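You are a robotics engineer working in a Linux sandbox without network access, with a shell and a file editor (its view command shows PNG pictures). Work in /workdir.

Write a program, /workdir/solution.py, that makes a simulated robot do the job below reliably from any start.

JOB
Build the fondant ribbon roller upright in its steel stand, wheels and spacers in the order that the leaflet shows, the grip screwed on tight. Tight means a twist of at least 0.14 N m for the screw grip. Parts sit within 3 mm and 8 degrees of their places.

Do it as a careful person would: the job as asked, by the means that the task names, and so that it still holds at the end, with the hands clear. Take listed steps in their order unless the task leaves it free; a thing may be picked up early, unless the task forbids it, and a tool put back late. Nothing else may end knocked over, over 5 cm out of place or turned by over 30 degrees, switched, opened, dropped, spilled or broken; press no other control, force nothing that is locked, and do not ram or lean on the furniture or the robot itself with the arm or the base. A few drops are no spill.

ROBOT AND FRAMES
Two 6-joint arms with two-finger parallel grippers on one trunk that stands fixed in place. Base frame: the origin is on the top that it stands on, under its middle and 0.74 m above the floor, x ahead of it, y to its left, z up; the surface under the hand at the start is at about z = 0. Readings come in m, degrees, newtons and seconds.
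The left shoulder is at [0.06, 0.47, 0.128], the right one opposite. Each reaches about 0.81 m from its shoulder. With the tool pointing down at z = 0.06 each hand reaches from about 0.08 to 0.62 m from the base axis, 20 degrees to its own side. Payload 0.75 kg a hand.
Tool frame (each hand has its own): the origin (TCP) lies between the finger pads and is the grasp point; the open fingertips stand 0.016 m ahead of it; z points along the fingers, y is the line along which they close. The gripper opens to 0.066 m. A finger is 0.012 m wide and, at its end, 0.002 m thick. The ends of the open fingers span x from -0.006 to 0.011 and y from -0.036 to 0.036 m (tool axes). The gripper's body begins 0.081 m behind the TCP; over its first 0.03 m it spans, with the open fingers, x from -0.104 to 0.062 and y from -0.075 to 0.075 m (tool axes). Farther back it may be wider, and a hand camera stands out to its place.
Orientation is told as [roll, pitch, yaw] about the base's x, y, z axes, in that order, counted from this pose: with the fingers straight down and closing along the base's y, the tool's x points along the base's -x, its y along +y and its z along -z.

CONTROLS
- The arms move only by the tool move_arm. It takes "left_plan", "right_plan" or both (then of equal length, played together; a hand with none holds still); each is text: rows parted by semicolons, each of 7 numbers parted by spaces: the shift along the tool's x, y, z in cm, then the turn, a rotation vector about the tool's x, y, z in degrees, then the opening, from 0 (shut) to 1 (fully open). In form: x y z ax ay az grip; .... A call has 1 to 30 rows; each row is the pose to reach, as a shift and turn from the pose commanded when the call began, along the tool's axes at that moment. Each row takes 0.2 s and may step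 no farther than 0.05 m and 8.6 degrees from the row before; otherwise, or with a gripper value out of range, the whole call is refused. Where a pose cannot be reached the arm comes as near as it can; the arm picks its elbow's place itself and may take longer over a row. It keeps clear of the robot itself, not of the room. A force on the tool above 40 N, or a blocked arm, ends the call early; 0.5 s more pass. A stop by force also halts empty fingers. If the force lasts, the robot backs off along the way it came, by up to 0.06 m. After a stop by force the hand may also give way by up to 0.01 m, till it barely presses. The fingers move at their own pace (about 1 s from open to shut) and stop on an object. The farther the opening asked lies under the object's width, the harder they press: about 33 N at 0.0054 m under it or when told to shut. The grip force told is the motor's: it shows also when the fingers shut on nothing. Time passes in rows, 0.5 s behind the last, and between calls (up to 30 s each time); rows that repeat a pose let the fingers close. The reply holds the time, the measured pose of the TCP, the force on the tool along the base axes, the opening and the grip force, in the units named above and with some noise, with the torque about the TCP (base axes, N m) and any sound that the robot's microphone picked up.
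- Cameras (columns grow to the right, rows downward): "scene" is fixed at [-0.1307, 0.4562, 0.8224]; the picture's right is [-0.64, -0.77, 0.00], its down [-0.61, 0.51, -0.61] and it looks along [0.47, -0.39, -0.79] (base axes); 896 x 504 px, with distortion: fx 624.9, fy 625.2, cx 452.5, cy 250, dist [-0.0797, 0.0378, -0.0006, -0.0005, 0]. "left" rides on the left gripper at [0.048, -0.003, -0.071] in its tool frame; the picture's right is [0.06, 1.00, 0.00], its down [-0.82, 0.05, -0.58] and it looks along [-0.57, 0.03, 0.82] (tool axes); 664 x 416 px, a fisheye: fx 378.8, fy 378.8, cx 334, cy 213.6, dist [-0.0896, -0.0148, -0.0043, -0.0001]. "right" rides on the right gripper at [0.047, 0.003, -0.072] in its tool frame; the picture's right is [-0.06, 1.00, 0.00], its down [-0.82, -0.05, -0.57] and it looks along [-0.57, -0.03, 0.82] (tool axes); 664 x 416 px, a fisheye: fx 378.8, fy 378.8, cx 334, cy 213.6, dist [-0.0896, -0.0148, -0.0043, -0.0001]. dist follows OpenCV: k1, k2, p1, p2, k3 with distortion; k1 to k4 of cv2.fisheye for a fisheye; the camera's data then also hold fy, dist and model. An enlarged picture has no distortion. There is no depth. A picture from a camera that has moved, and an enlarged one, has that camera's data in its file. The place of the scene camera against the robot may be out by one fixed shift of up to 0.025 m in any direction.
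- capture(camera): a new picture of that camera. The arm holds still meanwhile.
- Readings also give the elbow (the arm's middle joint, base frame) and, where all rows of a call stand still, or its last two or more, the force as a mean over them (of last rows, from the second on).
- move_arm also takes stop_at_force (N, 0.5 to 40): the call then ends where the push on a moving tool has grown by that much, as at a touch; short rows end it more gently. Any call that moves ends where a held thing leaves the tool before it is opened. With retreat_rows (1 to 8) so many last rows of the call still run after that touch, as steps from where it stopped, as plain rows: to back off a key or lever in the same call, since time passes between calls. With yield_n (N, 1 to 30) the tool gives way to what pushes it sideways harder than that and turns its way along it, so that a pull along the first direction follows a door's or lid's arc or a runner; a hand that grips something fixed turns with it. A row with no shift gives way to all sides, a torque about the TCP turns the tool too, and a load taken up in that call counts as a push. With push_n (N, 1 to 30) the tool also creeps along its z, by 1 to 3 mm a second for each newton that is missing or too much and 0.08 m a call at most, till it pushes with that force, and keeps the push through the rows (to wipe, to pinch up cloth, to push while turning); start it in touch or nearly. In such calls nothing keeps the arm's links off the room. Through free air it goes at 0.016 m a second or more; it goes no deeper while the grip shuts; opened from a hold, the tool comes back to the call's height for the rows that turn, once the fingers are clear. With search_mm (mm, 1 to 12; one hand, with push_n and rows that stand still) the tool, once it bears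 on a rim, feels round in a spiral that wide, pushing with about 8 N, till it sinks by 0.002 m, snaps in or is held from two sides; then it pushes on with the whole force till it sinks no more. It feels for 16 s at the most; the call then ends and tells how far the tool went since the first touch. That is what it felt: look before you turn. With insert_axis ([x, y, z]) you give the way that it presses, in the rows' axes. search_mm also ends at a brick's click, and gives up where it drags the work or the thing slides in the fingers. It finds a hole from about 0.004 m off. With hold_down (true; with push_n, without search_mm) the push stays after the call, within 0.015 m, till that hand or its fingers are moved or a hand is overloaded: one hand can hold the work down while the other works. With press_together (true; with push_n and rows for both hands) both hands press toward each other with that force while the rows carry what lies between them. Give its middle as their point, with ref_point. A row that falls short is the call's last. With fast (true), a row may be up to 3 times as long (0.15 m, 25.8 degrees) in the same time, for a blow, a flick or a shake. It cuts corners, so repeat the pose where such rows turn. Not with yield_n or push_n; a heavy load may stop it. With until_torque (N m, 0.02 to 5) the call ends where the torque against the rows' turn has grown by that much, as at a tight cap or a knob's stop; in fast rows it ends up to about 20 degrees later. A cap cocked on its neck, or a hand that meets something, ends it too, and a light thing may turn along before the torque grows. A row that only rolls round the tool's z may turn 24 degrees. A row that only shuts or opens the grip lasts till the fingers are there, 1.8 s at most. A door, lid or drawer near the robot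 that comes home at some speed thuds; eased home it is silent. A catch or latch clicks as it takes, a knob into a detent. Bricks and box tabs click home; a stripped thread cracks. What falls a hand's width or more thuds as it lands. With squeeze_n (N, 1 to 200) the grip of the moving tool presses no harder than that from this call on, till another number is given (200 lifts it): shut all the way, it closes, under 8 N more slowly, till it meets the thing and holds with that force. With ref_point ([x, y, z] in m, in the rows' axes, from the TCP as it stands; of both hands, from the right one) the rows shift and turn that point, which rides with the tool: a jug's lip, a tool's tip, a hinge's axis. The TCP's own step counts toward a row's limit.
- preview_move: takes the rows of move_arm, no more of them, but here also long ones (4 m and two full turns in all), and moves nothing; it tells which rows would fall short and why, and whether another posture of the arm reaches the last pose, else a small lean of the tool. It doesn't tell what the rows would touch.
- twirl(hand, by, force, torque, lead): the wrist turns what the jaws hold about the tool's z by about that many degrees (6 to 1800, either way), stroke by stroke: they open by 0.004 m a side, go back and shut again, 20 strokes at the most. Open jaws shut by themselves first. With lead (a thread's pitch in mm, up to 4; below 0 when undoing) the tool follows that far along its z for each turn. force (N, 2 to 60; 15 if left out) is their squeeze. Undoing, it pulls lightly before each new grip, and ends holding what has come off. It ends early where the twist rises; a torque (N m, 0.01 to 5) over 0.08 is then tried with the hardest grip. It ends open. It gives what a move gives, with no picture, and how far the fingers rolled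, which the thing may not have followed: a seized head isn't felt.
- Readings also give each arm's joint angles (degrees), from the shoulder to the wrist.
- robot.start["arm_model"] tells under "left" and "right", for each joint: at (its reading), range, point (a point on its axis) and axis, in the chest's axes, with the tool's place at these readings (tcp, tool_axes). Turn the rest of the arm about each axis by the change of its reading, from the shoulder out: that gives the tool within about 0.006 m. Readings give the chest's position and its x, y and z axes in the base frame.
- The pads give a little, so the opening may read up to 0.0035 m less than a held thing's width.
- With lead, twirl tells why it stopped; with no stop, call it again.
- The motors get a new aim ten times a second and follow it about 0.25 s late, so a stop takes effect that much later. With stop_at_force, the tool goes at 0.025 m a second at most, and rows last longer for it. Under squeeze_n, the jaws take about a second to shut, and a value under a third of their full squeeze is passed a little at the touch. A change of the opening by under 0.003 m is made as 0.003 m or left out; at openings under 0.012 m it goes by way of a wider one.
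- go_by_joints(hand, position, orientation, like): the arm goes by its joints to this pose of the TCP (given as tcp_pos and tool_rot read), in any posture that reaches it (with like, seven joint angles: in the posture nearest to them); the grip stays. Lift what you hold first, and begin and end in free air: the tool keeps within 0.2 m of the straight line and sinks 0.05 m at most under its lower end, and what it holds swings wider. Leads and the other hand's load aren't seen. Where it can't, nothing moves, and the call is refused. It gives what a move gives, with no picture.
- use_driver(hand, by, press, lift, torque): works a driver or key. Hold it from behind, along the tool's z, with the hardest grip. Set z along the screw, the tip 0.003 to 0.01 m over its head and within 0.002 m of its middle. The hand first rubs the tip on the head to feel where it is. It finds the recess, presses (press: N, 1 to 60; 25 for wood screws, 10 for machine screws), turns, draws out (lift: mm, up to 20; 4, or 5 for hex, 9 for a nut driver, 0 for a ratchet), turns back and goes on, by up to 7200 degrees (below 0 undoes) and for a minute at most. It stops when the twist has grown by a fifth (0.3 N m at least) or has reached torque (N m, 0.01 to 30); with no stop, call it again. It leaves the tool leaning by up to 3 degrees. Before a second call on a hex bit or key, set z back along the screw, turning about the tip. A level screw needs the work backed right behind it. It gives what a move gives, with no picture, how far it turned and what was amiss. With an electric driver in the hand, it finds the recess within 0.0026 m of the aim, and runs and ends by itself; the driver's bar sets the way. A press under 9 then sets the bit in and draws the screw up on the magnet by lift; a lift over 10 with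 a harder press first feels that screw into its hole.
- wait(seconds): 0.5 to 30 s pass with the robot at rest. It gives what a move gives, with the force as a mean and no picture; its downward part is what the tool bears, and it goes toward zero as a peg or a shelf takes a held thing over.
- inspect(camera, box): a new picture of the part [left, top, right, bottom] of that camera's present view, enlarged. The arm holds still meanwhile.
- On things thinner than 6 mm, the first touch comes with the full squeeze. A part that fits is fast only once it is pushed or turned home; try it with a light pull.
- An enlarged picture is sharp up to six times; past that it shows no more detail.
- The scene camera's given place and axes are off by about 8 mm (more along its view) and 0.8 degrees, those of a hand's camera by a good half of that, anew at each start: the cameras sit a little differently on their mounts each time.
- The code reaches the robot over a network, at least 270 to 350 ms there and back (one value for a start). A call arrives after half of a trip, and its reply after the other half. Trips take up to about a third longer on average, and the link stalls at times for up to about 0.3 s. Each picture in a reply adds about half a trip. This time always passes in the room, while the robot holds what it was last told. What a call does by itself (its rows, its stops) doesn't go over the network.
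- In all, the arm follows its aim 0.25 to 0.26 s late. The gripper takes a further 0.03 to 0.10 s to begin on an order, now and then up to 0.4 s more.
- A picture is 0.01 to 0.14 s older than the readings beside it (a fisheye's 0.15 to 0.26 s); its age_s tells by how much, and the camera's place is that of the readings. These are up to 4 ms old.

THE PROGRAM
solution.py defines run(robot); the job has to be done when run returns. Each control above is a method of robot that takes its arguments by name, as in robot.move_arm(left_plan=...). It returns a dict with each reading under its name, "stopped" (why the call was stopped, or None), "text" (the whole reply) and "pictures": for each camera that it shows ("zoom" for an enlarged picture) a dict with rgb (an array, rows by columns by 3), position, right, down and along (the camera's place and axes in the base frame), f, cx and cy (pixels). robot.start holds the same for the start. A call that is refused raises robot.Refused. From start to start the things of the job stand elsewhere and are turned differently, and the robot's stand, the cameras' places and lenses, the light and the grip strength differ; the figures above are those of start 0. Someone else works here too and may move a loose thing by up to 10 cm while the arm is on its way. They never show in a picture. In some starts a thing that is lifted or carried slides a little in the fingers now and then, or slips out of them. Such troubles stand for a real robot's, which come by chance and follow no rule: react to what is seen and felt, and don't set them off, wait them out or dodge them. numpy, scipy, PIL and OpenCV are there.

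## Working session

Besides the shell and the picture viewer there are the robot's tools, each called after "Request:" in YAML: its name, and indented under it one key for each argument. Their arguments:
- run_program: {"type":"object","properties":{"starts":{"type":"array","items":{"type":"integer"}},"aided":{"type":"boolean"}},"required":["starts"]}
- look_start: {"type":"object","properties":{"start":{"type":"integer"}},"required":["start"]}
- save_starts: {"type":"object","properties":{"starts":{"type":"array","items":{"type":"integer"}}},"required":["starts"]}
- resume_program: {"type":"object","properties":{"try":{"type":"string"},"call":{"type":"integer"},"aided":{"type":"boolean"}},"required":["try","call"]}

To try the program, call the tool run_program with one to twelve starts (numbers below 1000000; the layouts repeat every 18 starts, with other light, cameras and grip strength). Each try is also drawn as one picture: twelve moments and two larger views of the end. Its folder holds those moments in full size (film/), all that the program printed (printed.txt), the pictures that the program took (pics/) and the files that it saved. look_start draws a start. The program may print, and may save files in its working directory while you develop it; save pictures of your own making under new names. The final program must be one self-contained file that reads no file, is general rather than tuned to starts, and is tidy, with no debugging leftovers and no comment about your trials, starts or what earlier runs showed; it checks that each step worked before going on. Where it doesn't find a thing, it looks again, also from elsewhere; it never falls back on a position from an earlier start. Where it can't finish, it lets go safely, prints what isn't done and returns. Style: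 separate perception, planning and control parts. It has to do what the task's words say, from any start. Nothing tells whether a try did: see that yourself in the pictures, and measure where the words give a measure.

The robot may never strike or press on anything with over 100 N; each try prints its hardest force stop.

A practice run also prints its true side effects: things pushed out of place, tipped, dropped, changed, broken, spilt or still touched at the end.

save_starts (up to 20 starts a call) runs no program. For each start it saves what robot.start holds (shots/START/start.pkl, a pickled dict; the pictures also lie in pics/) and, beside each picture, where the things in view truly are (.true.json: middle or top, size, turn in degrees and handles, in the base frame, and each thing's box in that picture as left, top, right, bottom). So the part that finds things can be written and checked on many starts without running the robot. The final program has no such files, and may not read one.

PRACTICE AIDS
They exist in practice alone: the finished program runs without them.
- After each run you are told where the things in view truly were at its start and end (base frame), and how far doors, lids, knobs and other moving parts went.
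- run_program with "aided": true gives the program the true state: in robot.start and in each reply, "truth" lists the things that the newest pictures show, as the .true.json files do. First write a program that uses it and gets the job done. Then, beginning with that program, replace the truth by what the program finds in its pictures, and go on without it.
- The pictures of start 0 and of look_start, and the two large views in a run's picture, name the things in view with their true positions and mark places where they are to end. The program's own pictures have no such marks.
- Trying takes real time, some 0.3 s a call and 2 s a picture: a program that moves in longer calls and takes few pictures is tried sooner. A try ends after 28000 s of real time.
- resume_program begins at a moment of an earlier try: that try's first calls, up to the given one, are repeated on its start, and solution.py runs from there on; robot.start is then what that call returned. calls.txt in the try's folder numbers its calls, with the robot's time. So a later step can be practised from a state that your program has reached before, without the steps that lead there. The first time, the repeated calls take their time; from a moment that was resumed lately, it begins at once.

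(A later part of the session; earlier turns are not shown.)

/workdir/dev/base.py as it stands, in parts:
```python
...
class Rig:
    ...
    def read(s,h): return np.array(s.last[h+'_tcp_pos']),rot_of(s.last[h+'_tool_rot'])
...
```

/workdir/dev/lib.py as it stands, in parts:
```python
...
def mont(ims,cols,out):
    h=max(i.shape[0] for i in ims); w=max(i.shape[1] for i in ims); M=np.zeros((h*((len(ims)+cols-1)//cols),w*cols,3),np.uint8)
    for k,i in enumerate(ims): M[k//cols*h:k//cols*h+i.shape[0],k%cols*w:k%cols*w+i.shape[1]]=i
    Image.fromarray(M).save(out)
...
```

Request:
run_program:
  starts: [90,92,94,96,97,99,101,102,104,106]
  aided: true

```text
start 90: the program ran to its end; ended at 960 s after 418 calls; force stops 0; side effects: none; picture: runs/019_start90/film.png
truly, at the start (base frame, m): roller spindle middle [0.469, 0.339, 0.077], turned 161.0 degrees; washer middle [0.307, -0.057, 0.022], turned -87.0 degrees; edge wheel middle [0.245, 0.167, 0.023], turned -74.0 degrees; narrow spacer middle [0.179, -0.126, 0.023], turned -87.0 degrees; stitch wheel middle [0.135, 0.223, 0.023], turned -74.0 degrees; medium spacer middle [0.241, -0.061, 0.025], turned -87.0 degrees; stitch wheel middle [0.308, 0.273, 0.023], turned -74.0 degrees; narrow spacer middle [0.245, -0.123, 0.023], turned -87.0 degrees; edge wheel middle [0.158, 0.142, 0.023], turned -74.0 degrees; wide spacer middle [0.311, -0.119, 0.03], turned -87.0 degrees; wavy wheel middle [0.221, 0.248, 0.023], turned -74.0 degrees; washer middle [0.175, -0.064, 0.022], turned -87.0 degrees; screw grip middle [0.306, -0.006, 0.015], turned -103.0 degrees; centre rod middle [0.246, -0.209, 0.099], turned 90.0 degrees; spacer peg board middle [0.279, -0.09, 0.015], turned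 -87.0 degrees; nozzle cover middle [0.323, 0.367, 0.021], turned 90.0 degrees
truly, at the end (base frame, m): roller spindle middle [0.298, 0.07, 0.085], turned 90.0 degrees; washer middle [0.303, -0.032, 0.019], turned -84.0 degrees; edge wheel middle [0.225, 0.197, 0.013], turned -24.0 degrees; narrow spacer middle [0.298, 0.07, 0.083], turned -50.0 degrees; stitch wheel middle [0.298, 0.07, 0.088], turned -61.0 degrees; medium spacer middle [0.242, -0.062, 0.025], turned -88.0 degrees; stitch wheel middle [0.342, 0.262, 0.013], turned -69.0 degrees; narrow spacer middle [0.283, -0.084, 0.013], turned -171.0 degrees; edge wheel middle [0.298, 0.071, 0.077], turned -66.0 degrees; wide spacer middle [0.311, -0.119, 0.03], turned -87.0 degrees; wavy wheel middle [0.222, 0.243, 0.028], turned -72.0 degrees; washer middle [0.298, 0.07, 0.072], turned -54.0 degrees; screw grip middle [0.306, -0.005, 0.015], turned -103.0 degrees; pinstriped tier middle [0.308, -0.54, 0.054], turned -90.0 degrees; long dowel straw middle [0.246, -0.347, 0.067], turned 90.0 degrees; long dowel straw middle [0.2, -0.347, 0.067], turned 90.0 degrees
drops at [2, 3, 4, 5]
DROP washer
Step 2: slip.
DROP edge wheel
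Step 3: slip.
DROP narrow spacer
Step 4: slip.
DROP stitch wheel
Step 5: slip.
DONE
cpu 321 t 960.3

start 92: the program ran to its end; ended at 1668 s after 713 calls; force stops 0; side effects: none; picture: runs/019_start92/film.png
truly, at the start (base frame, m): roller spindle middle [0.196, 0.143, 0.077], turned -33.0 degrees; washer middle [0.371, -0.027, 0.022], turned -93.0 degrees; edge wheel middle [0.383, 0.192, 0.023], turned -86.0 degrees; narrow spacer middle [0.236, -0.081, 0.023], turned -93.0 degrees; stitch wheel middle [0.287, 0.269, 0.023], turned -86.0 degrees; medium spacer middle [0.305, -0.023, 0.025], turned -93.0 degrees; stitch wheel middle [0.466, 0.282, 0.023], turned -86.0 degrees; narrow spacer middle [0.302, -0.085, 0.023], turned -93.0 degrees; edge wheel middle [0.293, 0.185, 0.023], turned -86.0 degrees; wide spacer middle [0.368, -0.089, 0.03], turned -93.0 degrees; wavy wheel middle [0.377, 0.275, 0.023], turned -86.0 degrees; washer middle [0.24, -0.019, 0.022], turned -93.0 degrees; screw grip middle [0.447, 0.034, 0.015], turned 124.0 degrees; centre rod middle [0.296, -0.209, 0.099], turned 90.0 degrees; spacer peg board middle [0.34, -0.056, 0.015], turned -93.0 degrees; short dowel straw middle [0.25, -0.209, 0.049], turned 90.0 degrees
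truly, at the end (base frame, m): roller spindle middle [0.348, 0.07, 0.085], turned -3.0 degrees; washer middle [0.348, 0.07, 0.072], turned -140.0 degrees; edge wheel middle [0.348, 0.07, 0.114], turned -89.0 degrees; narrow spacer middle [0.348, 0.07, 0.109], turned -66.0 degrees; stitch wheel middle [0.348, 0.07, 0.088], turned -98.0 degrees; medium spacer middle [0.348, 0.07, 0.096], turned -81.0 degrees; stitch wheel middle [0.348, 0.07, 0.103], turned 20.0 degrees; narrow spacer middle [0.348, 0.071, 0.082], turned -67.0 degrees; edge wheel middle [0.348, 0.07, 0.077], turned -119.0 degrees; wide spacer middle [0.348, 0.07, 0.127], turned -98.0 degrees; wavy wheel middle [0.348, 0.07, 0.139], turned -120.0 degrees; washer middle [0.348, 0.07, 0.144], turned -65.0 degrees; screw grip middle [0.348, 0.07, 0.172], turned 164.0 degrees; pinstriped tier middle [0.358, -0.54, 0.054], turned -90.0 degrees; long dowel straw middle [0.25, -0.347, 0.067], turned 90.0 degrees; long dowel straw middle [0.296, -0.347, 0.067], turned 90.0 degrees
drops at [1, 5, 10, 13]
DROP spindle
Step 1: slip.
DROP stitch wheel
Step 5: slip.
DROP wide spacer
Step 10: slip.
DROP screw grip
Step 13: slip.
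The screw grip took a twist of 0.23 N m.
DONE
cpu 239 t 1667.4

start 94: the program ran to its end; ended at 1588 s after 670 calls; force stops 0; side effects: none; picture: runs/019_start94/film.png
truly, at the start (base frame, m): roller spindle middle [0.411, 0.125, 0.077], turned -85.0 degrees; washer middle [0.298, 0.011, 0.022], turned -84.0 degrees; edge wheel middle [0.362, 0.233, 0.023], turned -95.0 degrees; narrow spacer middle [0.173, -0.064, 0.023], turned -84.0 degrees; stitch wheel middle [0.279, 0.324, 0.023], turned -95.0 degrees; medium spacer middle [0.232, 0.004, 0.025], turned -84.0 degrees; stitch wheel middle [0.459, 0.309, 0.023], turned -95.0 degrees; narrow spacer middle [0.238, -0.057, 0.023], turned -84.0 degrees; edge wheel middle [0.272, 0.24, 0.023], turned -95.0 degrees; wide spacer middle [0.304, -0.051, 0.03], turned -84.0 degrees; wavy wheel middle [0.369, 0.316, 0.023], turned -95.0 degrees; washer middle [0.166, -0.002, 0.022], turned -84.0 degrees; screw grip middle [0.502, 0.057, 0.015], turned 111.0 degrees; centre rod middle [0.296, -0.159, 0.099], turned 90.0 degrees; long dowel straw middle [0.296, -0.205, 0.067], turned 90.0 degrees; short dowel straw middle [0.25, -0.159, 0.049], turned 90.0 degrees
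truly, at the end (base frame, m): roller spindle middle [0.348, 0.12, 0.085], turned -93.0 degrees; washer middle [0.348, 0.12, 0.072], turned -41.0 degrees; edge wheel middle [0.348, 0.12, 0.077], turned -102.0 degrees; stitch wheel middle [0.348, 0.12, 0.088], turned -113.0 degrees; medium spacer middle [0.348, 0.12, 0.096], turned -57.0 degrees; stitch wheel middle [0.348, 0.12, 0.103], turned -98.0 degrees; narrow spacer middle [0.348, 0.12, 0.082], turned -23.0 degrees; edge wheel middle [0.348, 0.12, 0.114], turned -54.0 degrees; wide spacer middle [0.348, 0.12, 0.127], turned -76.0 degrees; wavy wheel middle [0.348, 0.12, 0.139], turned -178.0 degrees; washer middle [0.348, 0.12, 0.144], turned -40.0 degrees; screw grip middle [0.348, 0.12, 0.172], turned 26.0 degrees; pinstriped tier middle [0.358, -0.49, 0.054], turned -90.0 degrees; screw ring middle [0.233, 0.487, 0.013], turned 90.0 degrees; nozzle cover middle [0.233, 0.417, 0.021], turned 90.0 degrees; screw ring middle [0.303, 0.487, 0.013], turned 90.0 degrees
drops at [3, 10, 11, 13]
DROP edge wheel
Step 3: slip.
DROP wide spacer
Step 10: slip.
DROP wavy wheel
Step 11: slip.
DROP screw grip
Step 13: slip.
The screw grip took a twist of 0.21 N m.
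DONE
cpu 262 t 1587.9

start 96: the program ran to its end; ended at 1016 s after 450 calls; force stops 0; side effects: none; picture: runs/019_start96/film.png
truly, at the start (base frame, m): roller spindle middle [0.433, 0.098, 0.016], turned -174.0 degrees; washer middle [0.243, -0.008, 0.022], turned -85.0 degrees; edge wheel middle [0.316, 0.247, 0.023], turned -89.0 degrees; narrow spacer middle [0.117, -0.082, 0.023], turned -85.0 degrees; stitch wheel middle [0.224, 0.329, 0.023], turned -89.0 degrees; medium spacer middle [0.177, -0.014, 0.025], turned -85.0 degrees; stitch wheel middle [0.404, 0.333, 0.023], turned -89.0 degrees; narrow spacer middle [0.183, -0.076, 0.023], turned -85.0 degrees; edge wheel middle [0.226, 0.245, 0.023], turned -89.0 degrees; wide spacer middle [0.248, -0.07, 0.03], turned -85.0 degrees; wavy wheel middle [0.314, 0.331, 0.023], turned -89.0 degrees; washer middle [0.111, -0.02, 0.022], turned -85.0 degrees; screw grip middle [0.359, 0.141, 0.015], turned 137.0 degrees; pinstriped tier middle [0.308, -0.49, 0.054], turned -90.0 degrees; nozzle cover middle [0.323, 0.417, 0.021], turned 90.0 degrees; wheel peg board middle [0.315, 0.289, 0.018], turned -89.0 degrees
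truly, at the end (base frame, m): roller spindle middle [0.298, 0.12, 0.085], turned 180.0 degrees; washer middle [0.285, 0.044, 0.007], turned 63.0 degrees; edge wheel middle [0.284, 0.227, 0.013], turned -106.0 degrees; stitch wheel middle [0.298, 0.12, 0.088], turned -88.0 degrees; medium spacer middle [0.178, -0.012, 0.025], turned -85.0 degrees; stitch wheel middle [0.403, 0.334, 0.023], turned -89.0 degrees; narrow spacer middle [0.274, -0.022, 0.013], turned 139.0 degrees; edge wheel middle [0.298, 0.12, 0.077], turned -119.0 degrees; wide spacer middle [0.249, -0.069, 0.03], turned -85.0 degrees; wavy wheel middle [0.313, 0.332, 0.023], turned -89.0 degrees; screw grip middle [0.359, 0.141, 0.015], turned 137.0 degrees; pinstriped tier middle [0.308, -0.49, 0.054], turned -90.0 degrees; screw ring middle [0.253, 0.487, 0.013], turned 90.0 degrees; nozzle cover middle [0.253, 0.417, 0.021], turned 90.0 degrees; screw ring middle [0.323, 0.487, 0.013], turned 90.0 degrees; nozzle cover middle [0.323, 0.417, 0.021], turned 90.0 degrees
drops at [2, 3, 4, 5]
DROP washer
Step 2: slip.
DROP edge wheel
Step 3: slip.
DROP narrow spacer
Step 4: slip.
DROP stitch wheel
Step 5: slip.
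DONE
cpu 280 t 1015.4

start 97: the program ran to its end; ended at 1144 s after 521 calls; force stops 0; side effects: none; picture: runs/019_start97/film.png
truly, at the start (base frame, m): roller spindle middle [0.24, 0.082, 0.077], turned -28.0 degrees; washer middle [0.395, 0.005, 0.022], turned -87.0 degrees; edge wheel middle [0.335, 0.25, 0.023], turned -91.0 degrees; narrow spacer middle [0.267, -0.064, 0.023], turned -87.0 degrees; stitch wheel middle [0.247, 0.336, 0.023], turned -91.0 degrees; medium spacer middle [0.329, 0.002, 0.025], turned -87.0 degrees; stitch wheel middle [0.427, 0.332, 0.023], turned -91.0 degrees; narrow spacer middle [0.333, -0.06, 0.023], turned -87.0 degrees; edge wheel middle [0.245, 0.253, 0.023], turned -91.0 degrees; wide spacer middle [0.399, -0.056, 0.03], turned -87.0 degrees; wavy wheel middle [0.337, 0.334, 0.023], turned -91.0 degrees; washer middle [0.263, -0.002, 0.022], turned -87.0 degrees; screw grip middle [0.45, 0.153, 0.015], turned 66.0 degrees; centre rod middle [0.296, -0.159, 0.099], turned 90.0 degrees; short dowel straw middle [0.25, -0.159, 0.049], turned 90.0 degrees; spacer peg board middle [0.367, -0.027, 0.015], turned -87.0 degrees
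truly, at the end (base frame, m): roller spindle middle [0.348, 0.12, 0.085], turned 0.0 degrees; washer middle [0.347, 0.121, 0.072], turned -44.0 degrees; edge wheel middle [0.348, 0.121, 0.077], turned -138.0 degrees; narrow spacer middle [0.347, 0.121, 0.082], turned -98.0 degrees; stitch wheel middle [0.348, 0.121, 0.103], turned -108.0 degrees; medium spacer middle [0.348, 0.121, 0.096], turned -89.0 degrees; stitch wheel middle [0.347, 0.121, 0.088], turned -125.0 degrees; edge wheel middle [0.348, 0.12, 0.114], turned -92.0 degrees; wide spacer middle [0.348, 0.12, 0.127], turned -145.0 degrees; wavy wheel middle [0.337, 0.334, 0.023], turned -91.0 degrees; washer middle [0.298, 0.015, 0.012], turned -46.0 degrees; screw grip middle [0.45, 0.153, 0.015], turned 66.0 degrees; pinstriped tier middle [0.358, -0.49, 0.054], turned -90.0 degrees; nozzle cover middle [0.233, 0.417, 0.021], turned 90.0 degrees; nozzle cover middle [0.303, 0.417, 0.021], turned 90.0 degrees; long dowel straw middle [0.25, -0.297, 0.067], turned 90.0 degrees
drops at [2, 4, 7, 10]
DROP washer
Step 2: slip.
DROP narrow spacer
Step 4: slip.
DROP stitch wheel
Step 7: slip.
DROP wide spacer
Step 10: slip.
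DONE
cpu 228 t 1143.6

start 99: the program ran to its end; ended at 1341 s after 623 calls; force stops 0; side effects: none; picture: runs/019_start99/film.png
truly, at the start (base frame, m): roller spindle middle [0.365, 0.149, 0.077], turned -97.0 degrees; washer middle [0.291, 0.012, 0.022], turned -79.0 degrees; edge wheel middle [0.303, 0.259, 0.023], turned -89.0 degrees; narrow spacer middle [0.174, -0.075, 0.023], turned -79.0 degrees; stitch wheel middle [0.212, 0.342, 0.023], turned -89.0 degrees; medium spacer middle [0.227, -0.001, 0.025], turned -79.0 degrees; stitch wheel middle [0.392, 0.344, 0.023], turned -89.0 degrees; narrow spacer middle [0.239, -0.062, 0.023], turned -79.0 degrees; edge wheel middle [0.213, 0.258, 0.023], turned -89.0 degrees; wide spacer middle [0.304, -0.049, 0.03], turned -79.0 degrees; wavy wheel middle [0.302, 0.343, 0.023], turned -89.0 degrees; washer middle [0.162, -0.014, 0.022], turned -79.0 degrees; screw grip middle [0.123, 0.11, 0.015], turned -129.0 degrees; pinstriped tier middle [0.308, -0.49, 0.054], turned -90.0 degrees; cake leaflet middle [0.582, -0.32, 0.133], turned -90.0 degrees; long dowel straw middle [0.246, -0.297, 0.067], turned 90.0 degrees
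truly, at the end (base frame, m): roller spindle middle [0.298, 0.12, 0.085], turned 90.0 degrees; edge wheel middle [0.298, 0.12, 0.114], turned -88.0 degrees; stitch wheel middle [0.297, 0.12, 0.088], turned -105.0 degrees; medium spacer middle [0.297, 0.12, 0.096], turned -141.0 degrees; stitch wheel middle [0.298, 0.121, 0.103], turned -121.0 degrees; edge wheel middle [0.298, 0.12, 0.077], turned -88.0 degrees; wide spacer middle [0.297, 0.121, 0.127], turned -13.0 degrees; wavy wheel middle [0.298, 0.12, 0.139], turned -126.0 degrees; washer middle [0.162, -0.014, 0.022], turned -79.0 degrees; screw grip middle [0.123, 0.11, 0.015], turned -129.0 degrees; pinstriped tier middle [0.308, -0.49, 0.054], turned -90.0 degrees; screw ring middle [0.253, 0.487, 0.013], turned 90.0 degrees; nozzle cover middle [0.253, 0.417, 0.021], turned 90.0 degrees; screw ring middle [0.183, 0.487, 0.013], turned 90.0 degrees; nozzle cover middle [0.183, 0.417, 0.021], turned 90.0 degrees; screw ring middle [0.323, 0.487, 0.013], turned 90.0 degrees
drops at [1, 4, 10, 11]
DROP spindle
Step 1: slip.
DROP narrow spacer
Step 4: slip.
DROP wide spacer
Step 10: slip.
Step 10: the wide spacer is not seen in its place.
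DROP wavy wheel
Step 11: slip.
DONE
cpu 314 t 1340.9

start 101: the program ran to its end; ended at 1543 s after 697 calls; force stops 0; side effects: none; picture: runs/019_start101/film.png
truly, at the start (base frame, m): roller spindle middle [0.279, -0.092, 0.077], turned -77.0 degrees; washer middle [0.408, -0.22, 0.022], turned -98.0 degrees; edge wheel middle [0.36, -0.005, 0.023], turned -86.0 degrees; narrow spacer middle [0.269, -0.263, 0.023], turned -98.0 degrees; stitch wheel middle [0.264, 0.073, 0.023], turned -86.0 degrees; medium spacer middle [0.343, -0.211, 0.025], turned -98.0 degrees; stitch wheel middle [0.444, 0.086, 0.023], turned -86.0 degrees; narrow spacer middle [0.334, -0.272, 0.023], turned -98.0 degrees; edge wheel middle [0.271, -0.011, 0.023], turned -86.0 degrees; wide spacer middle [0.399, -0.282, 0.03], turned -98.0 degrees; wavy wheel middle [0.354, 0.079, 0.023], turned -86.0 degrees; washer middle [0.278, -0.201, 0.022], turned -98.0 degrees; screw grip middle [0.182, -0.275, 0.015], turned -162.0 degrees; centre rod middle [0.296, -0.409, 0.099], turned 90.0 degrees; long dowel straw middle [0.296, -0.455, 0.067], turned 90.0 degrees; long dowel straw middle [0.296, -0.501, 0.067], turned 90.0 degrees
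truly, at the end (base frame, m): roller spindle middle [0.348, -0.13, 0.085], turned -90.0 degrees; washer middle [0.403, -0.148, 0.002], turned -29.0 degrees; edge wheel middle [0.36, -0.005, 0.023], turned -86.0 degrees; narrow spacer middle [0.268, -0.264, 0.023], turned -98.0 degrees; stitch wheel middle [0.33, 0.037, 0.013], turned -57.0 degrees; medium spacer middle [0.524, -0.194, 0.014], turned 177.0 degrees; stitch wheel middle [0.348, -0.129, 0.088], turned -113.0 degrees; edge wheel middle [0.348, -0.13, 0.077], turned -102.0 degrees; wide spacer middle [0.398, -0.282, 0.03], turned -98.0 degrees; wavy wheel middle [0.355, 0.08, 0.023], turned -86.0 degrees; screw grip middle [0.182, -0.275, 0.015], turned -162.0 degrees; wheel peg board middle [0.357, 0.037, 0.018], turned -86.0 degrees; bottle holder middle [0.348, 0.415, 0.015], turned -90.0 degrees; spacer peg board middle [0.373, -0.247, 0.015], turned -98.0 degrees; nozzle cover middle [0.373, 0.167, 0.021], turned 90.0 degrees; nozzle cover middle [0.303, 0.167, 0.021], turned 90.0 degrees
drops at [1, 2, 5, 6]
DROP spindle
Step 1: slip.
DROP washer
Step 2: slip.
DROP stitch wheel
Step 5: slip.
DROP medium spacer
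Step 6: slip.
Step 6: no hand has room to move the medium spacer.
Step 6: no hand has room to move the medium spacer.
Step 6: no hand has room to move the medium spacer.
Step 6: no hand has room to move the medium spacer.
Step 6: no hand has room to move the medium spacer.
Step 6: no hand has room to move the medium spacer.
Traceback (most recent call last):
  File "solution.py", line 2230, in run
    try: dev_run(_R)
         ~~~~~~~^^^^
  File "solution.py", line 2256, in dev_run
    job.reach_stage(k); checkpoint(job,str(k))
    ~~~~~~~~~~~~~~~^^^
  File "solution.py", line 2155, in reach_stage
    raise Trouble(f"the {ORDER[count - 1].name} could not be put in its place")
<run_path>.Trouble: the medium spacer could not be put in its place

cpu 314 t 1542.2

start 102: the program ran to its end; ended at 1620 s after 670 calls; force stops 0; side effects: none; picture: runs/019_start102/film.png
truly, at the start (base frame, m): roller spindle middle [0.428, 0.024, 0.087], turned -158.0 degrees; washer middle [0.291, -0.124, 0.022], turned -116.0 degrees; edge wheel middle [0.304, 0.061, 0.023], turned -96.0 degrees; narrow spacer middle [0.146, -0.121, 0.023], turned -116.0 degrees; stitch wheel middle [0.223, 0.154, 0.023], turned -96.0 degrees; medium spacer middle [0.232, -0.095, 0.025], turned -116.0 degrees; stitch wheel middle [0.402, 0.135, 0.023], turned -96.0 degrees; narrow spacer middle [0.205, -0.15, 0.023], turned -116.0 degrees; edge wheel middle [0.214, 0.07, 0.023], turned -96.0 degrees; wide spacer middle [0.264, -0.18, 0.03], turned -116.0 degrees; wavy wheel middle [0.312, 0.144, 0.023], turned -96.0 degrees; washer middle [0.173, -0.065, 0.022], turned -116.0 degrees; screw grip middle [0.432, -0.085, 0.015], turned -155.0 degrees; centre rod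 middle [0.246, -0.309, 0.099], turned 90.0 degrees; wheel peg board middle [0.308, 0.103, 0.018], turned -96.0 degrees; nozzle cover middle [0.323, 0.267, 0.021], turned 90.0 degrees
truly, at the end (base frame, m): roller spindle middle [0.298, -0.03, 0.085], turned 177.0 degrees; edge wheel middle [0.298, -0.03, 0.077], turned -114.0 degrees; stitch wheel middle [0.298, -0.03, 0.088], turned -100.0 degrees; medium spacer middle [0.298, -0.03, 0.096], turned 117.0 degrees; stitch wheel middle [0.298, -0.03, 0.103], turned -147.0 degrees; edge wheel middle [0.298, -0.03, 0.114], turned -180.0 degrees; wide spacer middle [0.298, -0.03, 0.127], turned -61.0 degrees; wavy wheel middle [0.298, -0.03, 0.139], turned -115.0 degrees; washer middle [0.298, -0.03, 0.144], turned -133.0 degrees; screw grip middle [0.298, -0.03, 0.172], turned -175.0 degrees; long dowel straw middle [0.246, -0.447, 0.067], turned 90.0 degrees; long dowel straw middle [0.2, -0.447, 0.067], turned 90.0 degrees; long dowel straw middle [0.246, -0.401, 0.067], turned 90.0 degrees; long dowel straw middle [0.246, -0.355, 0.067], turned 90.0 degrees; short dowel straw middle [0.2, -0.401, 0.049], turned 90.0 degrees; centre rod middle [0.246, -0.309, 0.099], turned 90.0 degrees
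drops at [8, 9, 12, 13]
DROP narrow spacer
Step 8: slip.
DROP edge wheel
Step 9: slip.
DROP washer
Step 12: slip.
DROP screw grip
Step 13: slip.
The screw grip took a twist of 0.21 N m.
DONE
cpu 278 t 1620.2

start 104: the program ran to its end; ended at 1620 s after 722 calls; force stops 0; side effects: none; picture: runs/019_start104/film.png
truly, at the start (base frame, m): roller spindle middle [0.295, 0.175, 0.077], turned -150.0 degrees; washer middle [0.389, 0.02, 0.022], turned -81.0 degrees; edge wheel middle [0.284, 0.24, 0.023], turned -92.0 degrees; narrow spacer middle [0.268, -0.061, 0.023], turned -81.0 degrees; stitch wheel middle [0.197, 0.327, 0.023], turned -92.0 degrees; medium spacer middle [0.324, 0.01, 0.025], turned -81.0 degrees; stitch wheel middle [0.377, 0.32, 0.023], turned -92.0 degrees; narrow spacer middle [0.333, -0.051, 0.023], turned -81.0 degrees; edge wheel middle [0.194, 0.243, 0.023], turned -92.0 degrees; wide spacer middle [0.399, -0.041, 0.03], turned -81.0 degrees; wavy wheel middle [0.287, 0.324, 0.023], turned -92.0 degrees; washer middle [0.259, 0.0, 0.022], turned -81.0 degrees; screw grip middle [0.16, 0.013, 0.015], turned -136.0 degrees; centre rod middle [0.296, -0.159, 0.099], turned 90.0 degrees; short dowel straw middle [0.25, -0.159, 0.049], turned 90.0 degrees; spacer peg board middle [0.364, -0.015, 0.015], turned -81.0 degrees
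truly, at the end (base frame, m): roller spindle middle [0.348, 0.12, 0.085], turned -90.0 degrees; washer middle [0.389, 0.021, 0.022], turned -81.0 degrees; edge wheel middle [0.348, 0.12, 0.077], turned -138.0 degrees; narrow spacer middle [0.348, 0.12, 0.082], turned 157.0 degrees; stitch wheel middle [0.348, 0.121, 0.088], turned -136.0 degrees; medium spacer middle [0.348, 0.12, 0.096], turned -68.0 degrees; stitch wheel middle [0.347, 0.12, 0.104], turned -167.0 degrees; edge wheel middle [0.348, 0.12, 0.115], turned -78.0 degrees; wide spacer middle [0.451, 0.178, 0.014], turned -107.0 degrees; wavy wheel middle [0.287, 0.324, 0.023], turned -92.0 degrees; washer middle [0.347, 0.12, 0.072], turned -128.0 degrees; screw grip middle [0.16, 0.013, 0.015], turned -136.0 degrees; roller leaflet middle [0.622, 0.151, 0.133], turned -89.0 degrees; wheel peg board middle [0.285, 0.282, 0.018], turned -92.0 degrees; spacer peg board middle [0.364, -0.014, 0.015], turned -81.0 degrees; nozzle cover middle [0.373, 0.417, 0.021], turned 90.0 degrees
drops at [5, 7, 10, 11]
DROP stitch wheel
Step 5: slip.
Step 7: the left arm stopped: stopped in row 8 (left hand): the held thing left the tool; the commanded pose is now the measured one.
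DROP wide spacer
Step 10: slip.
Step 10: the wide spacer is not where it was.
Step 10: the wide spacer is not where it was.
Step 10: the wide spacer is not where it was.
Step 10: the wide spacer is not where it was.
Step 10: the wide spacer is not where it was.
Step 10: the wide spacer is not where it was.
Traceback (most recent call last):
  File "solution.py", line 2230, in run
    try: dev_run(_R)
         ~~~~~~~^^^^
  File "solution.py", line 2256, in dev_run
    job.reach_stage(k); checkpoint(job,str(k))
    ~~~~~~~~~~~~~~~^^^
  File "solution.py", line 2155, in reach_stage
    raise Trouble(f"the {ORDER[count - 1].name} could not be put in its place")
<run_path>.Trouble: the wide spacer could not be put in its place

cpu 237 t 1619.0

start 106: the program ran to its end; ended at 1209 s after 532 calls; force stops 0; side effects: none; picture: runs/019_start106/film.png
truly, at the start (base frame, m): roller spindle middle [0.507, 0.141, 0.077], turned 1.0 degrees; washer middle [0.344, -0.039, 0.022], turned -93.0 degrees; edge wheel middle [0.358, 0.188, 0.023], turned -90.0 degrees; narrow spacer middle [0.209, -0.095, 0.023], turned -93.0 degrees; stitch wheel middle [0.268, 0.272, 0.023], turned -90.0 degrees; medium spacer middle [0.278, -0.036, 0.025], turned -93.0 degrees; stitch wheel middle [0.448, 0.272, 0.023], turned -90.0 degrees; narrow spacer middle [0.275, -0.098, 0.023], turned -93.0 degrees; edge wheel middle [0.268, 0.188, 0.023], turned -90.0 degrees; wide spacer middle [0.341, -0.101, 0.03], turned -93.0 degrees; wavy wheel middle [0.358, 0.272, 0.023], turned -90.0 degrees; washer middle [0.212, -0.033, 0.022], turned -93.0 degrees; screw grip middle [0.449, 0.097, 0.015], turned 136.0 degrees; centre rod middle [0.296, -0.209, 0.099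], turned 90.0 degrees; spacer peg board middle [0.312, -0.068, 0.015], turned -93.0 degrees; short dowel straw middle [0.25, -0.209, 0.049], turned 90.0 degrees
truly, at the end (base frame, m): roller spindle middle [0.348, 0.07, 0.085], turned 0.0 degrees; washer middle [0.353, -0.009, 0.012], turned -118.0 degrees; edge wheel middle [0.347, 0.071, 0.077], turned -150.0 degrees; narrow spacer middle [0.347, 0.07, 0.109], turned -62.0 degrees; stitch wheel middle [0.347, 0.07, 0.088], turned -101.0 degrees; medium spacer middle [0.348, 0.07, 0.096], turned -65.0 degrees; stitch wheel middle [0.347, 0.071, 0.104], turned -82.0 degrees; narrow spacer middle [0.347, 0.071, 0.082], turned -78.0 degrees; edge wheel middle [0.348, 0.07, 0.115], turned -115.0 degrees; wide spacer middle [0.344, -0.101, 0.03], turned -92.0 degrees; wavy wheel middle [0.358, 0.272, 0.023], turned -90.0 degrees; screw grip middle [0.449, 0.097, 0.015], turned 137.0 degrees; pinstriped tier middle [0.358, -0.54, 0.054], turned -90.0 degrees; long dowel straw middle [0.25, -0.347, 0.067], turned 90.0 degrees; long dowel straw middle [0.296, -0.347, 0.067], turned 90.0 degrees; screw ring middle [0.233, 0.437, 0.013], turned 90.0 degrees
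drops at [1, 2, 5, 9]
DROP spindle
Step 1: slip.
DROP washer
Step 2: slip.
DROP stitch wheel
Step 5: slip.
DROP edge wheel
Step 9: slip.
DONE
cpu 319 t 1209.1
```

```bash
cd /workdir; export OMP_NUM_THREADS=1 OPENBLAS_NUM_THREADS=1; cp final_v1.py solution.py
grep -A45 "DROP wide" runs/019_start104/trace.txt | cut -c1-220 | grep -v "^==" | head -30; echo; grep -A22 "DROP medium" runs/019_start101/trace.txt | cut -c1-220| grep -v "^==" | head -14; echo;  grep -A25 "DROP wide" runs/019_start99/trace.txt | cut -c1-220| grep -v "^=="
python - <<'EOF'
exec(open('/workdir/dev/lib.py').read())
fs=sorted(glob.glob('/workdir/runs/019_start104/tr_*.jpg'))[-6:]
mont([np.array(Image.open(f)) for f in fs],3,'/tmp/o.png')
EOF
```

```text
DROP wide spacer at [378.7  53.4 180.2]
!! slip @['mount', 'onto_rod', 'over_rod', 'look_past', 'travel', 'follow']
 rate  score=0.5408 at=[461.6 178.3   3.8] z=[-0.5 -0.3  0.8] kind=wide spacer
 rate  score=0.4282 at=[306.3 406.4  26. ] z=[0.4 0.9 0.1] kind=wide spacer
 rate  score=0.3734 at=[303.9 405.8  15.9] z=[0.5 0.9 0. ] kind=wide spacer
 rate  score=0.3236 at=[ 435.  -229.5   45.4] z=[-0.1 -0.5  0.9] kind=wide spacer
 map  parts=4 views=24 odd=[('screw grip', ([185.1,  16.8,  14.6]), ([-1. , -0.2, -0. ])), ('wide spacer', ([461.6, 178.3,   3.8]), ([-0.5, -0.3,  0.8]))]
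 take #61 c452 wide s lk 0.25 sup 0.20/77 moved [-2.6  0.7 -0. ] [-0.   0.   0.4] arm=left tilt=4.1667 rest=False
!! the wide spacer is not where it was @['mount', 'fetch', 'grasp']
 rate  score=0.5443 at=[461.4 177.5   4. ] z=[-0.5 -0.3  0.8] kind=wide spacer
 map  parts=4 views=24 odd=[('screw grip', ([184.9,  16.8,  14.5]), ([-1. , -0.2, -0. ])), ('wide spacer', ([461.4, 177.5,   4. ]), ([-0.5, -0.3,  0.8]))]
 take #62 c506 wide s lk 0.27 sup 0.22/77 moved [-3.   1.4 -0. ] [-0.1  0.2  1.2] arm=left tilt=2.9593 rest=False
!! the wide spacer is not where it was @['mount', 'fetch', 'grasp']
 rate  score=0.558 at=[461.  177.3   3.8] z=[-0.4 -0.3  0.9] kind=wide spacer
 map  parts=4 views=24 odd=[('screw grip', ([184.9,  16.7,  14.5]), ([-1. , -0.2, -0. ])), ('wide spacer', ([461. , 177.3,   3.8]), ([-0.4, -0.3,  0.9]))]
 take #63 c560 wide s lk 0.24 sup 0.20/77 moved [-2.7  1.  -0. ] [-0.1  0.2  0.9] arm=left tilt=0.884 rest=False
!! the wide spacer is not where it was @['mount', 'fetch', 'grasp']
 rate  score=0.5431 at=[461.2 177.2   3.1] z=[-0.4 -0.3  0.9] kind=wide spacer
 map  parts=4 views=24 odd=[('screw grip', ([185. ,  16.7,  14.4]), ([-1. , -0.2, -0. ])), ('wide spacer', ([461.2, 177.2,   3.1]), ([-0.4, -0.3,  0.9]))]
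 take #64 c614 wide s lk 0.24 sup 0.20/77 moved [-2.6  1.1 -0. ] [-0.   0.1  0.9] arm=left tilt=0.5332 rest=False
!! the wide spacer is not where it was @['mount', 'fetch', 'grasp']
 rate  score=0.5661 at=[461.1 177.3   3.1] z=[-0.4 -0.3  0.9] kind=wide spacer
 map  parts=4 views=24 odd=[('screw grip', ([185. ,  16.7,  14.5]), ([-1. , -0.2, -0. ])), ('wide spacer', ([461.1, 177.3,   3.1]), ([-0.4, -0.3,  0.9]))]
 take #65 c668 wide s lk 0.26 sup 0.21/77 moved [-2.8  1.  -0. ] [-0.   0.1  0.6] arm=left tilt=0.7679 rest=False
!! the wide spacer is not where it was @['mount', 'fetch', 'grasp']
 rate  score=0.5661 at=[460.6 177.    3.7] z=[-0.4 -0.3  0.9] kind=wide spacer
 map  parts=4 views=24 odd=[('screw grip', ([185. ,  16.7,  14.5]), ([-1. , -0.2, -0. ])), ('wide spacer', ([460.6, 177. ,   3.7]), ([-0.4, -0.3,  0.9]))]
 take #66 c722 wide s lk 0.26 sup 0.21/77 moved [-2.6  1.3 -0. ] [-0.   0.   0.7] arm=left tilt=0.6671 rest=False
!! the wide spacer is not where it was @['mount', 'fetch', 'grasp']
Traceback (most recent call last):

DROP medium spacer at [ 362.6 -155.7  214.9]
   c391 ['heard: thud']
!! slip @['mount', 'onto_rod', 'over_rod', 'look_past', 'travel', 'follow']
 rate  score=0.7151 at=[ 408.6 -146.8    0. ] z=[0. 0. 1.] kind=washer
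 rate  score=0.6218 at=[378.9 244.1  14.4] z=[ 0.   1.  -0.2] kind=medium spacer
 rate  score=0.4826 at=[373.7 234.7  30. ] z=[-0.2 -0.7  0.7] kind=medium spacer
 rate  score=0.474 at=[375.3 226.   27.5] z=[ 0.2  1.  -0.2] kind=medium spacer
 rate  score=0.4627 at=[ 529.1 -188.4    2.9] z=[ 0.5 -0.6  0.6] kind=medium spacer
 rate  score=0.3971 at=[597.2 469.5  13.8] z=[ 0.9 -0.5 -0.1] kind=medium spacer
 rate  score=0.391 at=[ 516.4 -197.2   18.1] z=[0.8 0.3 0.5] kind=medium spacer
 rate  score=0.3678 at=[238.3 156.8  13.4] z=[ 0.1  1.  -0.2] kind=medium spacer
 rate  score=0.3548 at=[635.8 472.5  23.9] z=[-0.3  1.  -0. ] kind=medium spacer
 rate  score=0.3423 at=[236.6 169.1  31.4] z=[ 0.1 -0.7  0.7] kind=medium spacer
 rate  score=0.3173 at=[232.4 159.6  20.3] z=[0.5 0.5 0.6] kind=medium spacer

DROP wide spacer at [311.2 -41.   76.8]
!! slip @['mount', 'onto_rod', 'over_rod', 'look_past', 'travel', 'follow']
 rate  score=0.5411 at=[436.   42.6  10.4] z=[-0.3  0.9  0.3] kind=wide spacer
 rate  score=0.5194 at=[259.8 418.3  21.8] z=[ 0.  -0.1  1. ] kind=wide spacer
 rate  score=0.5133 at=[436.8  49.6   8.2] z=[-0.4 -0.3  0.9] kind=wide spacer
 rate  score=0.3556 at=[440.9  49.8  -4.4] z=[-0.4  0.1  0.9] kind=wide spacer
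 rate  score=0.3534 at=[258.1 407.7  25.4] z=[0.3 1.  0. ] kind=wide spacer
 rate  score=0.3289 at=[257.7 406.8  16.7] z=[0.3 0.9 0. ] kind=wide spacer
 map  parts=4 views=24 odd=[('screw grip', ([151.8, 101.4,  15.7]), ([-0.9,  0.3, -0. ])), ('wide spacer', ([436.9,  39.2,  13.8]), ([-0.3,  1. ,  0. ]))]
 take #63 c463 wide s lk 0.83 sup 0.62/50 moved [-0.2 -2.1 -0.2] [ 0.3  0.1 -0.7] arm=left tilt=0.5287 rest=False
 shut  miss=[ 0.   0.7 -0.5] gap=0.0265
 hand #64 c473 wide s lk 1.19 sup 0.89/37 moved [ 1.7  0.5 -2.1] [-0.1  0.3 -0. ] 
 tip #65 c473  lk 0.13 sup 0.13/25 moved [-1.   1.5  0. ] [0. 0. 0.] drop=3.0
 hand #66 c475 wide s lk 1.13 sup 0.90/38 moved [0.1 0.1 0.1] [-0.   0.1  0. ] 
 over  miss=[-0.1  0.4 -2.1] turn=[0.2 0.2 0.3]
 hand #67 c479 wide s lk 1.14 sup 0.88/31 moved [0. 0. 0.] [ 0.  -0.1  0. ] 
 in  off=[ 0.1  1.6 -8.4] tilt=0.3665
 low  miss=0.3889
 built #68 c483 wide s lk 0.00 sup 0.00/0 moved [0. 0. 0.] [ 0.  0. -0.] 
!! the wide spacer is not seen in its place @['mount', 'confirm']
 rate  score=0.7441 at=[303.4 120.  118. ] z=[0. 0. 1.] kind=wide spacer
 rate  score=0.7441 at=[303.4 120.  118. ] z=[0. 0. 1.] kind=wide spacer
 map  parts=4 views=24 odd=[('wide spacer', ([303.4, 120. , 118. ]), ([0., 0., 1.])), ('screw grip', ([151.9, 101.4,  15.7]), ([-0.9,  0.3, -0. ]))]
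```

View /tmp/o.png

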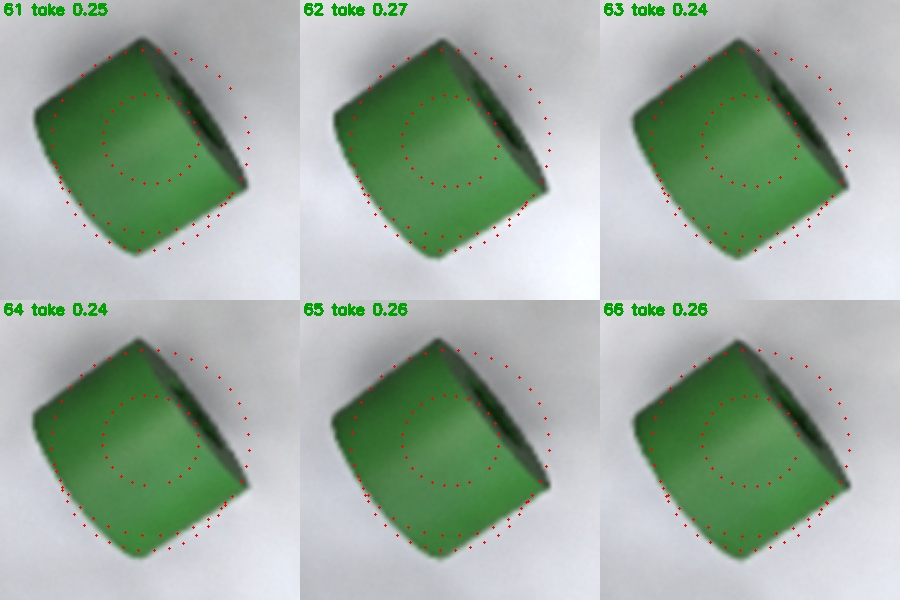

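```bash
cd /workdir; export OMP_NUM_THREADS=1 OPENBLAS_NUM_THREADS=1; sed -n 1,157p src/c_shapes.py; cat dev/t38.py
```

```text
# ----------------------------------------------------------------------------
# Shapes of the parts and of the gripper
# ----------------------------------------------------------------------------


class Solid:
    """A convex body, given by its corners."""

    def __init__(self, corners):
        self.corners = np.asarray(corners, float)
        planes = ConvexHull(self.corners).equations
        self.planes = planes[np.unique(planes.round(6), axis=0, return_index=True)[1]]

    def distance(self, points):
        """How far points lie outside (at least); below zero inside."""
        return (points @ self.planes[:, :3].T + self.planes[:, 3]).max(-1)

    def normals(self, points):
        """The outward directions of the faces nearest to points."""
        return self.planes[(points @ self.planes[:, :3].T + self.planes[:, 3]).argmax(-1), :3]

    def surface(self, spacing):
        """Points all over the surface, about spacing apart."""
        points = [self.corners]
        for a, b, c in self.corners[ConvexHull(self.corners).simplices]:
            count = int(max(length(a - b), length(b - c), length(c - a)) / spacing) + 1
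            points.append([a + (i * (b - a) + j * (c - a)) / count for i in range(count + 1) for j in range(count + 1 - i)])
        points = np.vstack(points)
        return points[np.unique(np.floor(points / (0.8 * spacing)), axis=0, return_index=True)[1]]

    def hides(self, points, eye, margin):
        """Whether the body, grown by margin, lies between each point and the eye."""
        start = points @ self.planes[:, :3].T + self.planes[:, 3] - margin
        end = self.planes[:, :3] @ eye + self.planes[:, 3] - margin
        crossing = start / np.where(start == end, 1e-12, start - end)
        enter = np.where(start > 0, crossing, 0).max(-1)
        leave = np.where(end > 0, crossing, 1).min(-1)
        return (enter < leave) & ~np.any((start > 0) & (end > 0), axis=-1)


def block(x, y, z):
    """A box from its ranges in mm."""
    return Solid(np.array(list(itertools.product(x, y, z))) * MM)


def circle(radius, z, count):
    """Points on a level circle, and its direction at each."""
    angles = (np.arange(count) + 0.5) * 2 * np.pi / count
    spokes = np.stack([np.cos(angles), np.sin(angles), 0 * angles], 1)
    return spokes * radius + UP * z, np.cross(UP, spokes)


def segment(start, end, spacing=2.5 * MM):
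    """Points on a straight edge, and its direction at each."""
    count = max(1, int(length(end - start) / spacing))
    shares = (np.arange(count)[:, None] + 0.5) / count
    return start + shares * (end - start), np.tile(unit(end - start), (count, 1))


class Shape:
    """A part made of round and square pieces along its z axis; sizes are given in mm."""

    def __init__(self, solids=()):
        self.solids, self.lines, self.cones, self.fillets = list(solids), [], [], []

    def round(self, width, low, high, top_width=None):
        ends = [(width / 2 * MM, low * MM), ((top_width or width) / 2 * MM, high * MM)]
        self.solids.append(Solid(np.vstack([circle(r, z, 20)[0] for r, z in ends])))
        self.cones.append(ends)
        return self.mark_round(width, low).mark_round(top_width or width, high)

    def square(self, width, low, high):
        half = [-width / 2, width / 2]
        self.solids.append(block(half, half, [low, high]))
        for x, y in itertools.product(half, half):
            self.lines.append(segment(np.array([x, y, low]) * MM, np.array([x, y, high]) * MM))
        return self.mark_square(width, low).mark_square(width, high)

    def rounded_square(self, width, low, high, radius):
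        """A square piece whose upright and lower edges are rounded."""
        feet = circle((width - 2 * radius) / np.sqrt(2) * MM, (low + radius) * MM, 4)[0]
        heads = feet * [1, 1, 0] + UP * high * MM
        bulges = unit(np.array(list(itertools.product((-1, 0, 1), (-1, 0, 1), (-1, 0))))) * radius * MM
        self.solids.append(Solid(np.reshape([feet[:, None] + bulges, heads[:, None] + bulges * [1, 1, 0]], (-1, 3))))
        self.fillets += [(*edge, radius * MM) for k in range(4)
                         for edge in (segment(feet[k], heads[k]), segment(feet[k], feet[k - 1], 0.8 * MM))]
        return self

    def mark_round(self, width, z):
        self.lines.append(circle(width / 2 * MM, z * MM, int(np.clip(1.3 * width, 24, 56))))
        return self

    def mark_square(self, width, z):
        corners = circle(width / np.sqrt(2) * MM, z * MM, 4)[0]
        self.lines += [segment(corners[k - 1], corners[k]) for k in range(4)]
        return self

    def edges(self, eye):
        """Points and directions of all creases, and of the outlines as seen from eye."""
        lines = self.lines + [(points + side * radius * unit(np.cross(directions, points - eye)), directions)
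                              for points, directions, radius in self.fillets for side in (-1, 1)]
        for (r0, z0), (r1, z1) in self.cones:
            slope = (r1 - r0) / (z1 - z0)
            grazing = (r0 + slope * (eye[2] - z0)) / max(np.hypot(eye[0], eye[1]), 1e-9)
            if abs(grazing) < 1 and z1 - z0 > 3 * MM:
                for side in (-1, 1):
                    spoke = about(2, np.arctan2(eye[1], eye[0]) + side * np.arccos(grazing))[:, 0]
                    lines.append(segment(spoke * r0 + UP * z0, spoke * r1 + UP * z1))
        return np.vstack([line[0] for line in lines]), np.vstack([line[1] for line in lines])


# A shape's origin is the middle of its underside; clarity is the share of its edges that a picture usually shows.
Kind = namedtuple("Kind", "name shape hue width height clarity", defaults=[0.75])

BORE = 13.6  # mm, across the mouth of every ring's hole
PEG_SEAT = 0.020  # height at which the rings lie on their peg boards


def wheel(name, hue, width, clarity, tooth=0.0):
    shape = Shape().round(26, 0, 6).round(width - 2 * tooth, 2.2, 3.8).mark_round(BORE, 6)
    return Kind(name, shape.mark_round(width, 3.8) if tooth else shape, hue, width * MM, 6 * MM, clarity)


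def spacer(name, hue, width, height):
    return Kind(name, Shape().round(width, 0, height).mark_round(BORE, height), hue, width * MM, height * MM)


EDGE_WHEEL = wheel("edge wheel", None, 52, 0.53)
STITCH_WHEEL = wheel("stitch wheel", 54, 48.6, 0.41, tooth=2.7)
WAVY_WHEEL = wheel("wavy wheel", 24, 52, 0.55)
WASHER = spacer("washer", None, 34, 4)
NARROW_SPACER = spacer("narrow spacer", 324, 28, 5)
MEDIUM_SPACER = spacer("medium spacer", 224, 28, 10)
WIDE_SPACER = spacer("wide spacer", 120, 28, 19)
RINGS = [EDGE_WHEEL, STITCH_WHEEL, WAVY_WHEEL, WASHER, NARROW_SPACER, MEDIUM_SPACER, WIDE_SPACER]

# The order that the leaflet shows, from the spindle's flange upward.
LEAFLET = [WASHER, EDGE_WHEEL, NARROW_SPACER, STITCH_WHEEL, MEDIUM_SPACER, STITCH_WHEEL,
           NARROW_SPACER, EDGE_WHEEL, WIDE_SPACER, WAVY_WHEEL, WASHER]

PURPLE = 273
SHANK = Shape().rounded_square(22, 0, 58, 3.3)
SPINDLE = Kind("spindle", Shape(SHANK.solids).round(32, 58, 62).round(12, 62, 150.2).round(12, 150.2, 154, 8.2),
               PURPLE, 32 * MM, 154 * MM, 0.6)
GRIP = Kind("screw grip", Shape().round(32, 0, 4).round(27.7, 4, 43).round(27.7, 43, 47.3, 21.8),
            PURPLE, 32 * MM, 48 * MM, 0.55)
STAND = Kind("stand", Shape().square(48.8, 0, 40.5).mark_square(24.2, 40.5), None, 48.8 * MM, 40.5 * MM)
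ROD_TIP = Shape().round(12, -3.8, 0, 8.2)
PEG = Kind("peg", Shape().round(20, 0, 20).round(12, 20, 30), None, 20 * MM, 30 * MM)
MAT = Kind("whatever a loose part lies on", Shape().round(110, -1, 0), None, 110 * MM, 0.0)
ORDER = [SPINDLE] + LEAFLET + [GRIP]
FLANGE_TOP = 62 * MM  # on the spindle, above the end of its shank
BOARD_TOP = 10 * MM
THREAD_PITCH = 2 * MM
SOCKET_FLOOR = 8 * MM  # where the spindle's shank ends in the stand


exec(open('/workdir/dev/lib.py').read())
K={k.name:k for k in RINGS}; LOG=[]
def trace(tag,**k): LOG.append((k['kind'],k['score'],k['at']))
for run in (RUNS+R10)[int(sys.argv[1])::2]:
    R=surveyed(run); t=time.time(); LOG.clear(); st=find_stand(R.views)
    P=find_parts(ORDER,[Part(K[n],frame(p)) for n,p in R.rings],R.views,[Part(STAND,st)]); o=[]
    for p in P:
        c=to_local(R.W,to_world(p.pose,UP*p.kind.height/2)); T=[t for t in R.T if p.kind.name in t['name']]
        e=min([length(np.array(t['centre'])-c) for t in T],default=np.nan)
        if not e<.002: o.append(f'{p.kind.name} off {e*1000:.1f}')
    sc=lambda name:np.round(sorted([s for n,s,a in LOG if n==name])[::-1][:4],2)
    print(run,len(P),f'{time.time()-t:.0f}s',o,sc('spindle'),sc('screw grip'),round(min(s for n,s,a in LOG if n in K),2),flush=True)
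```

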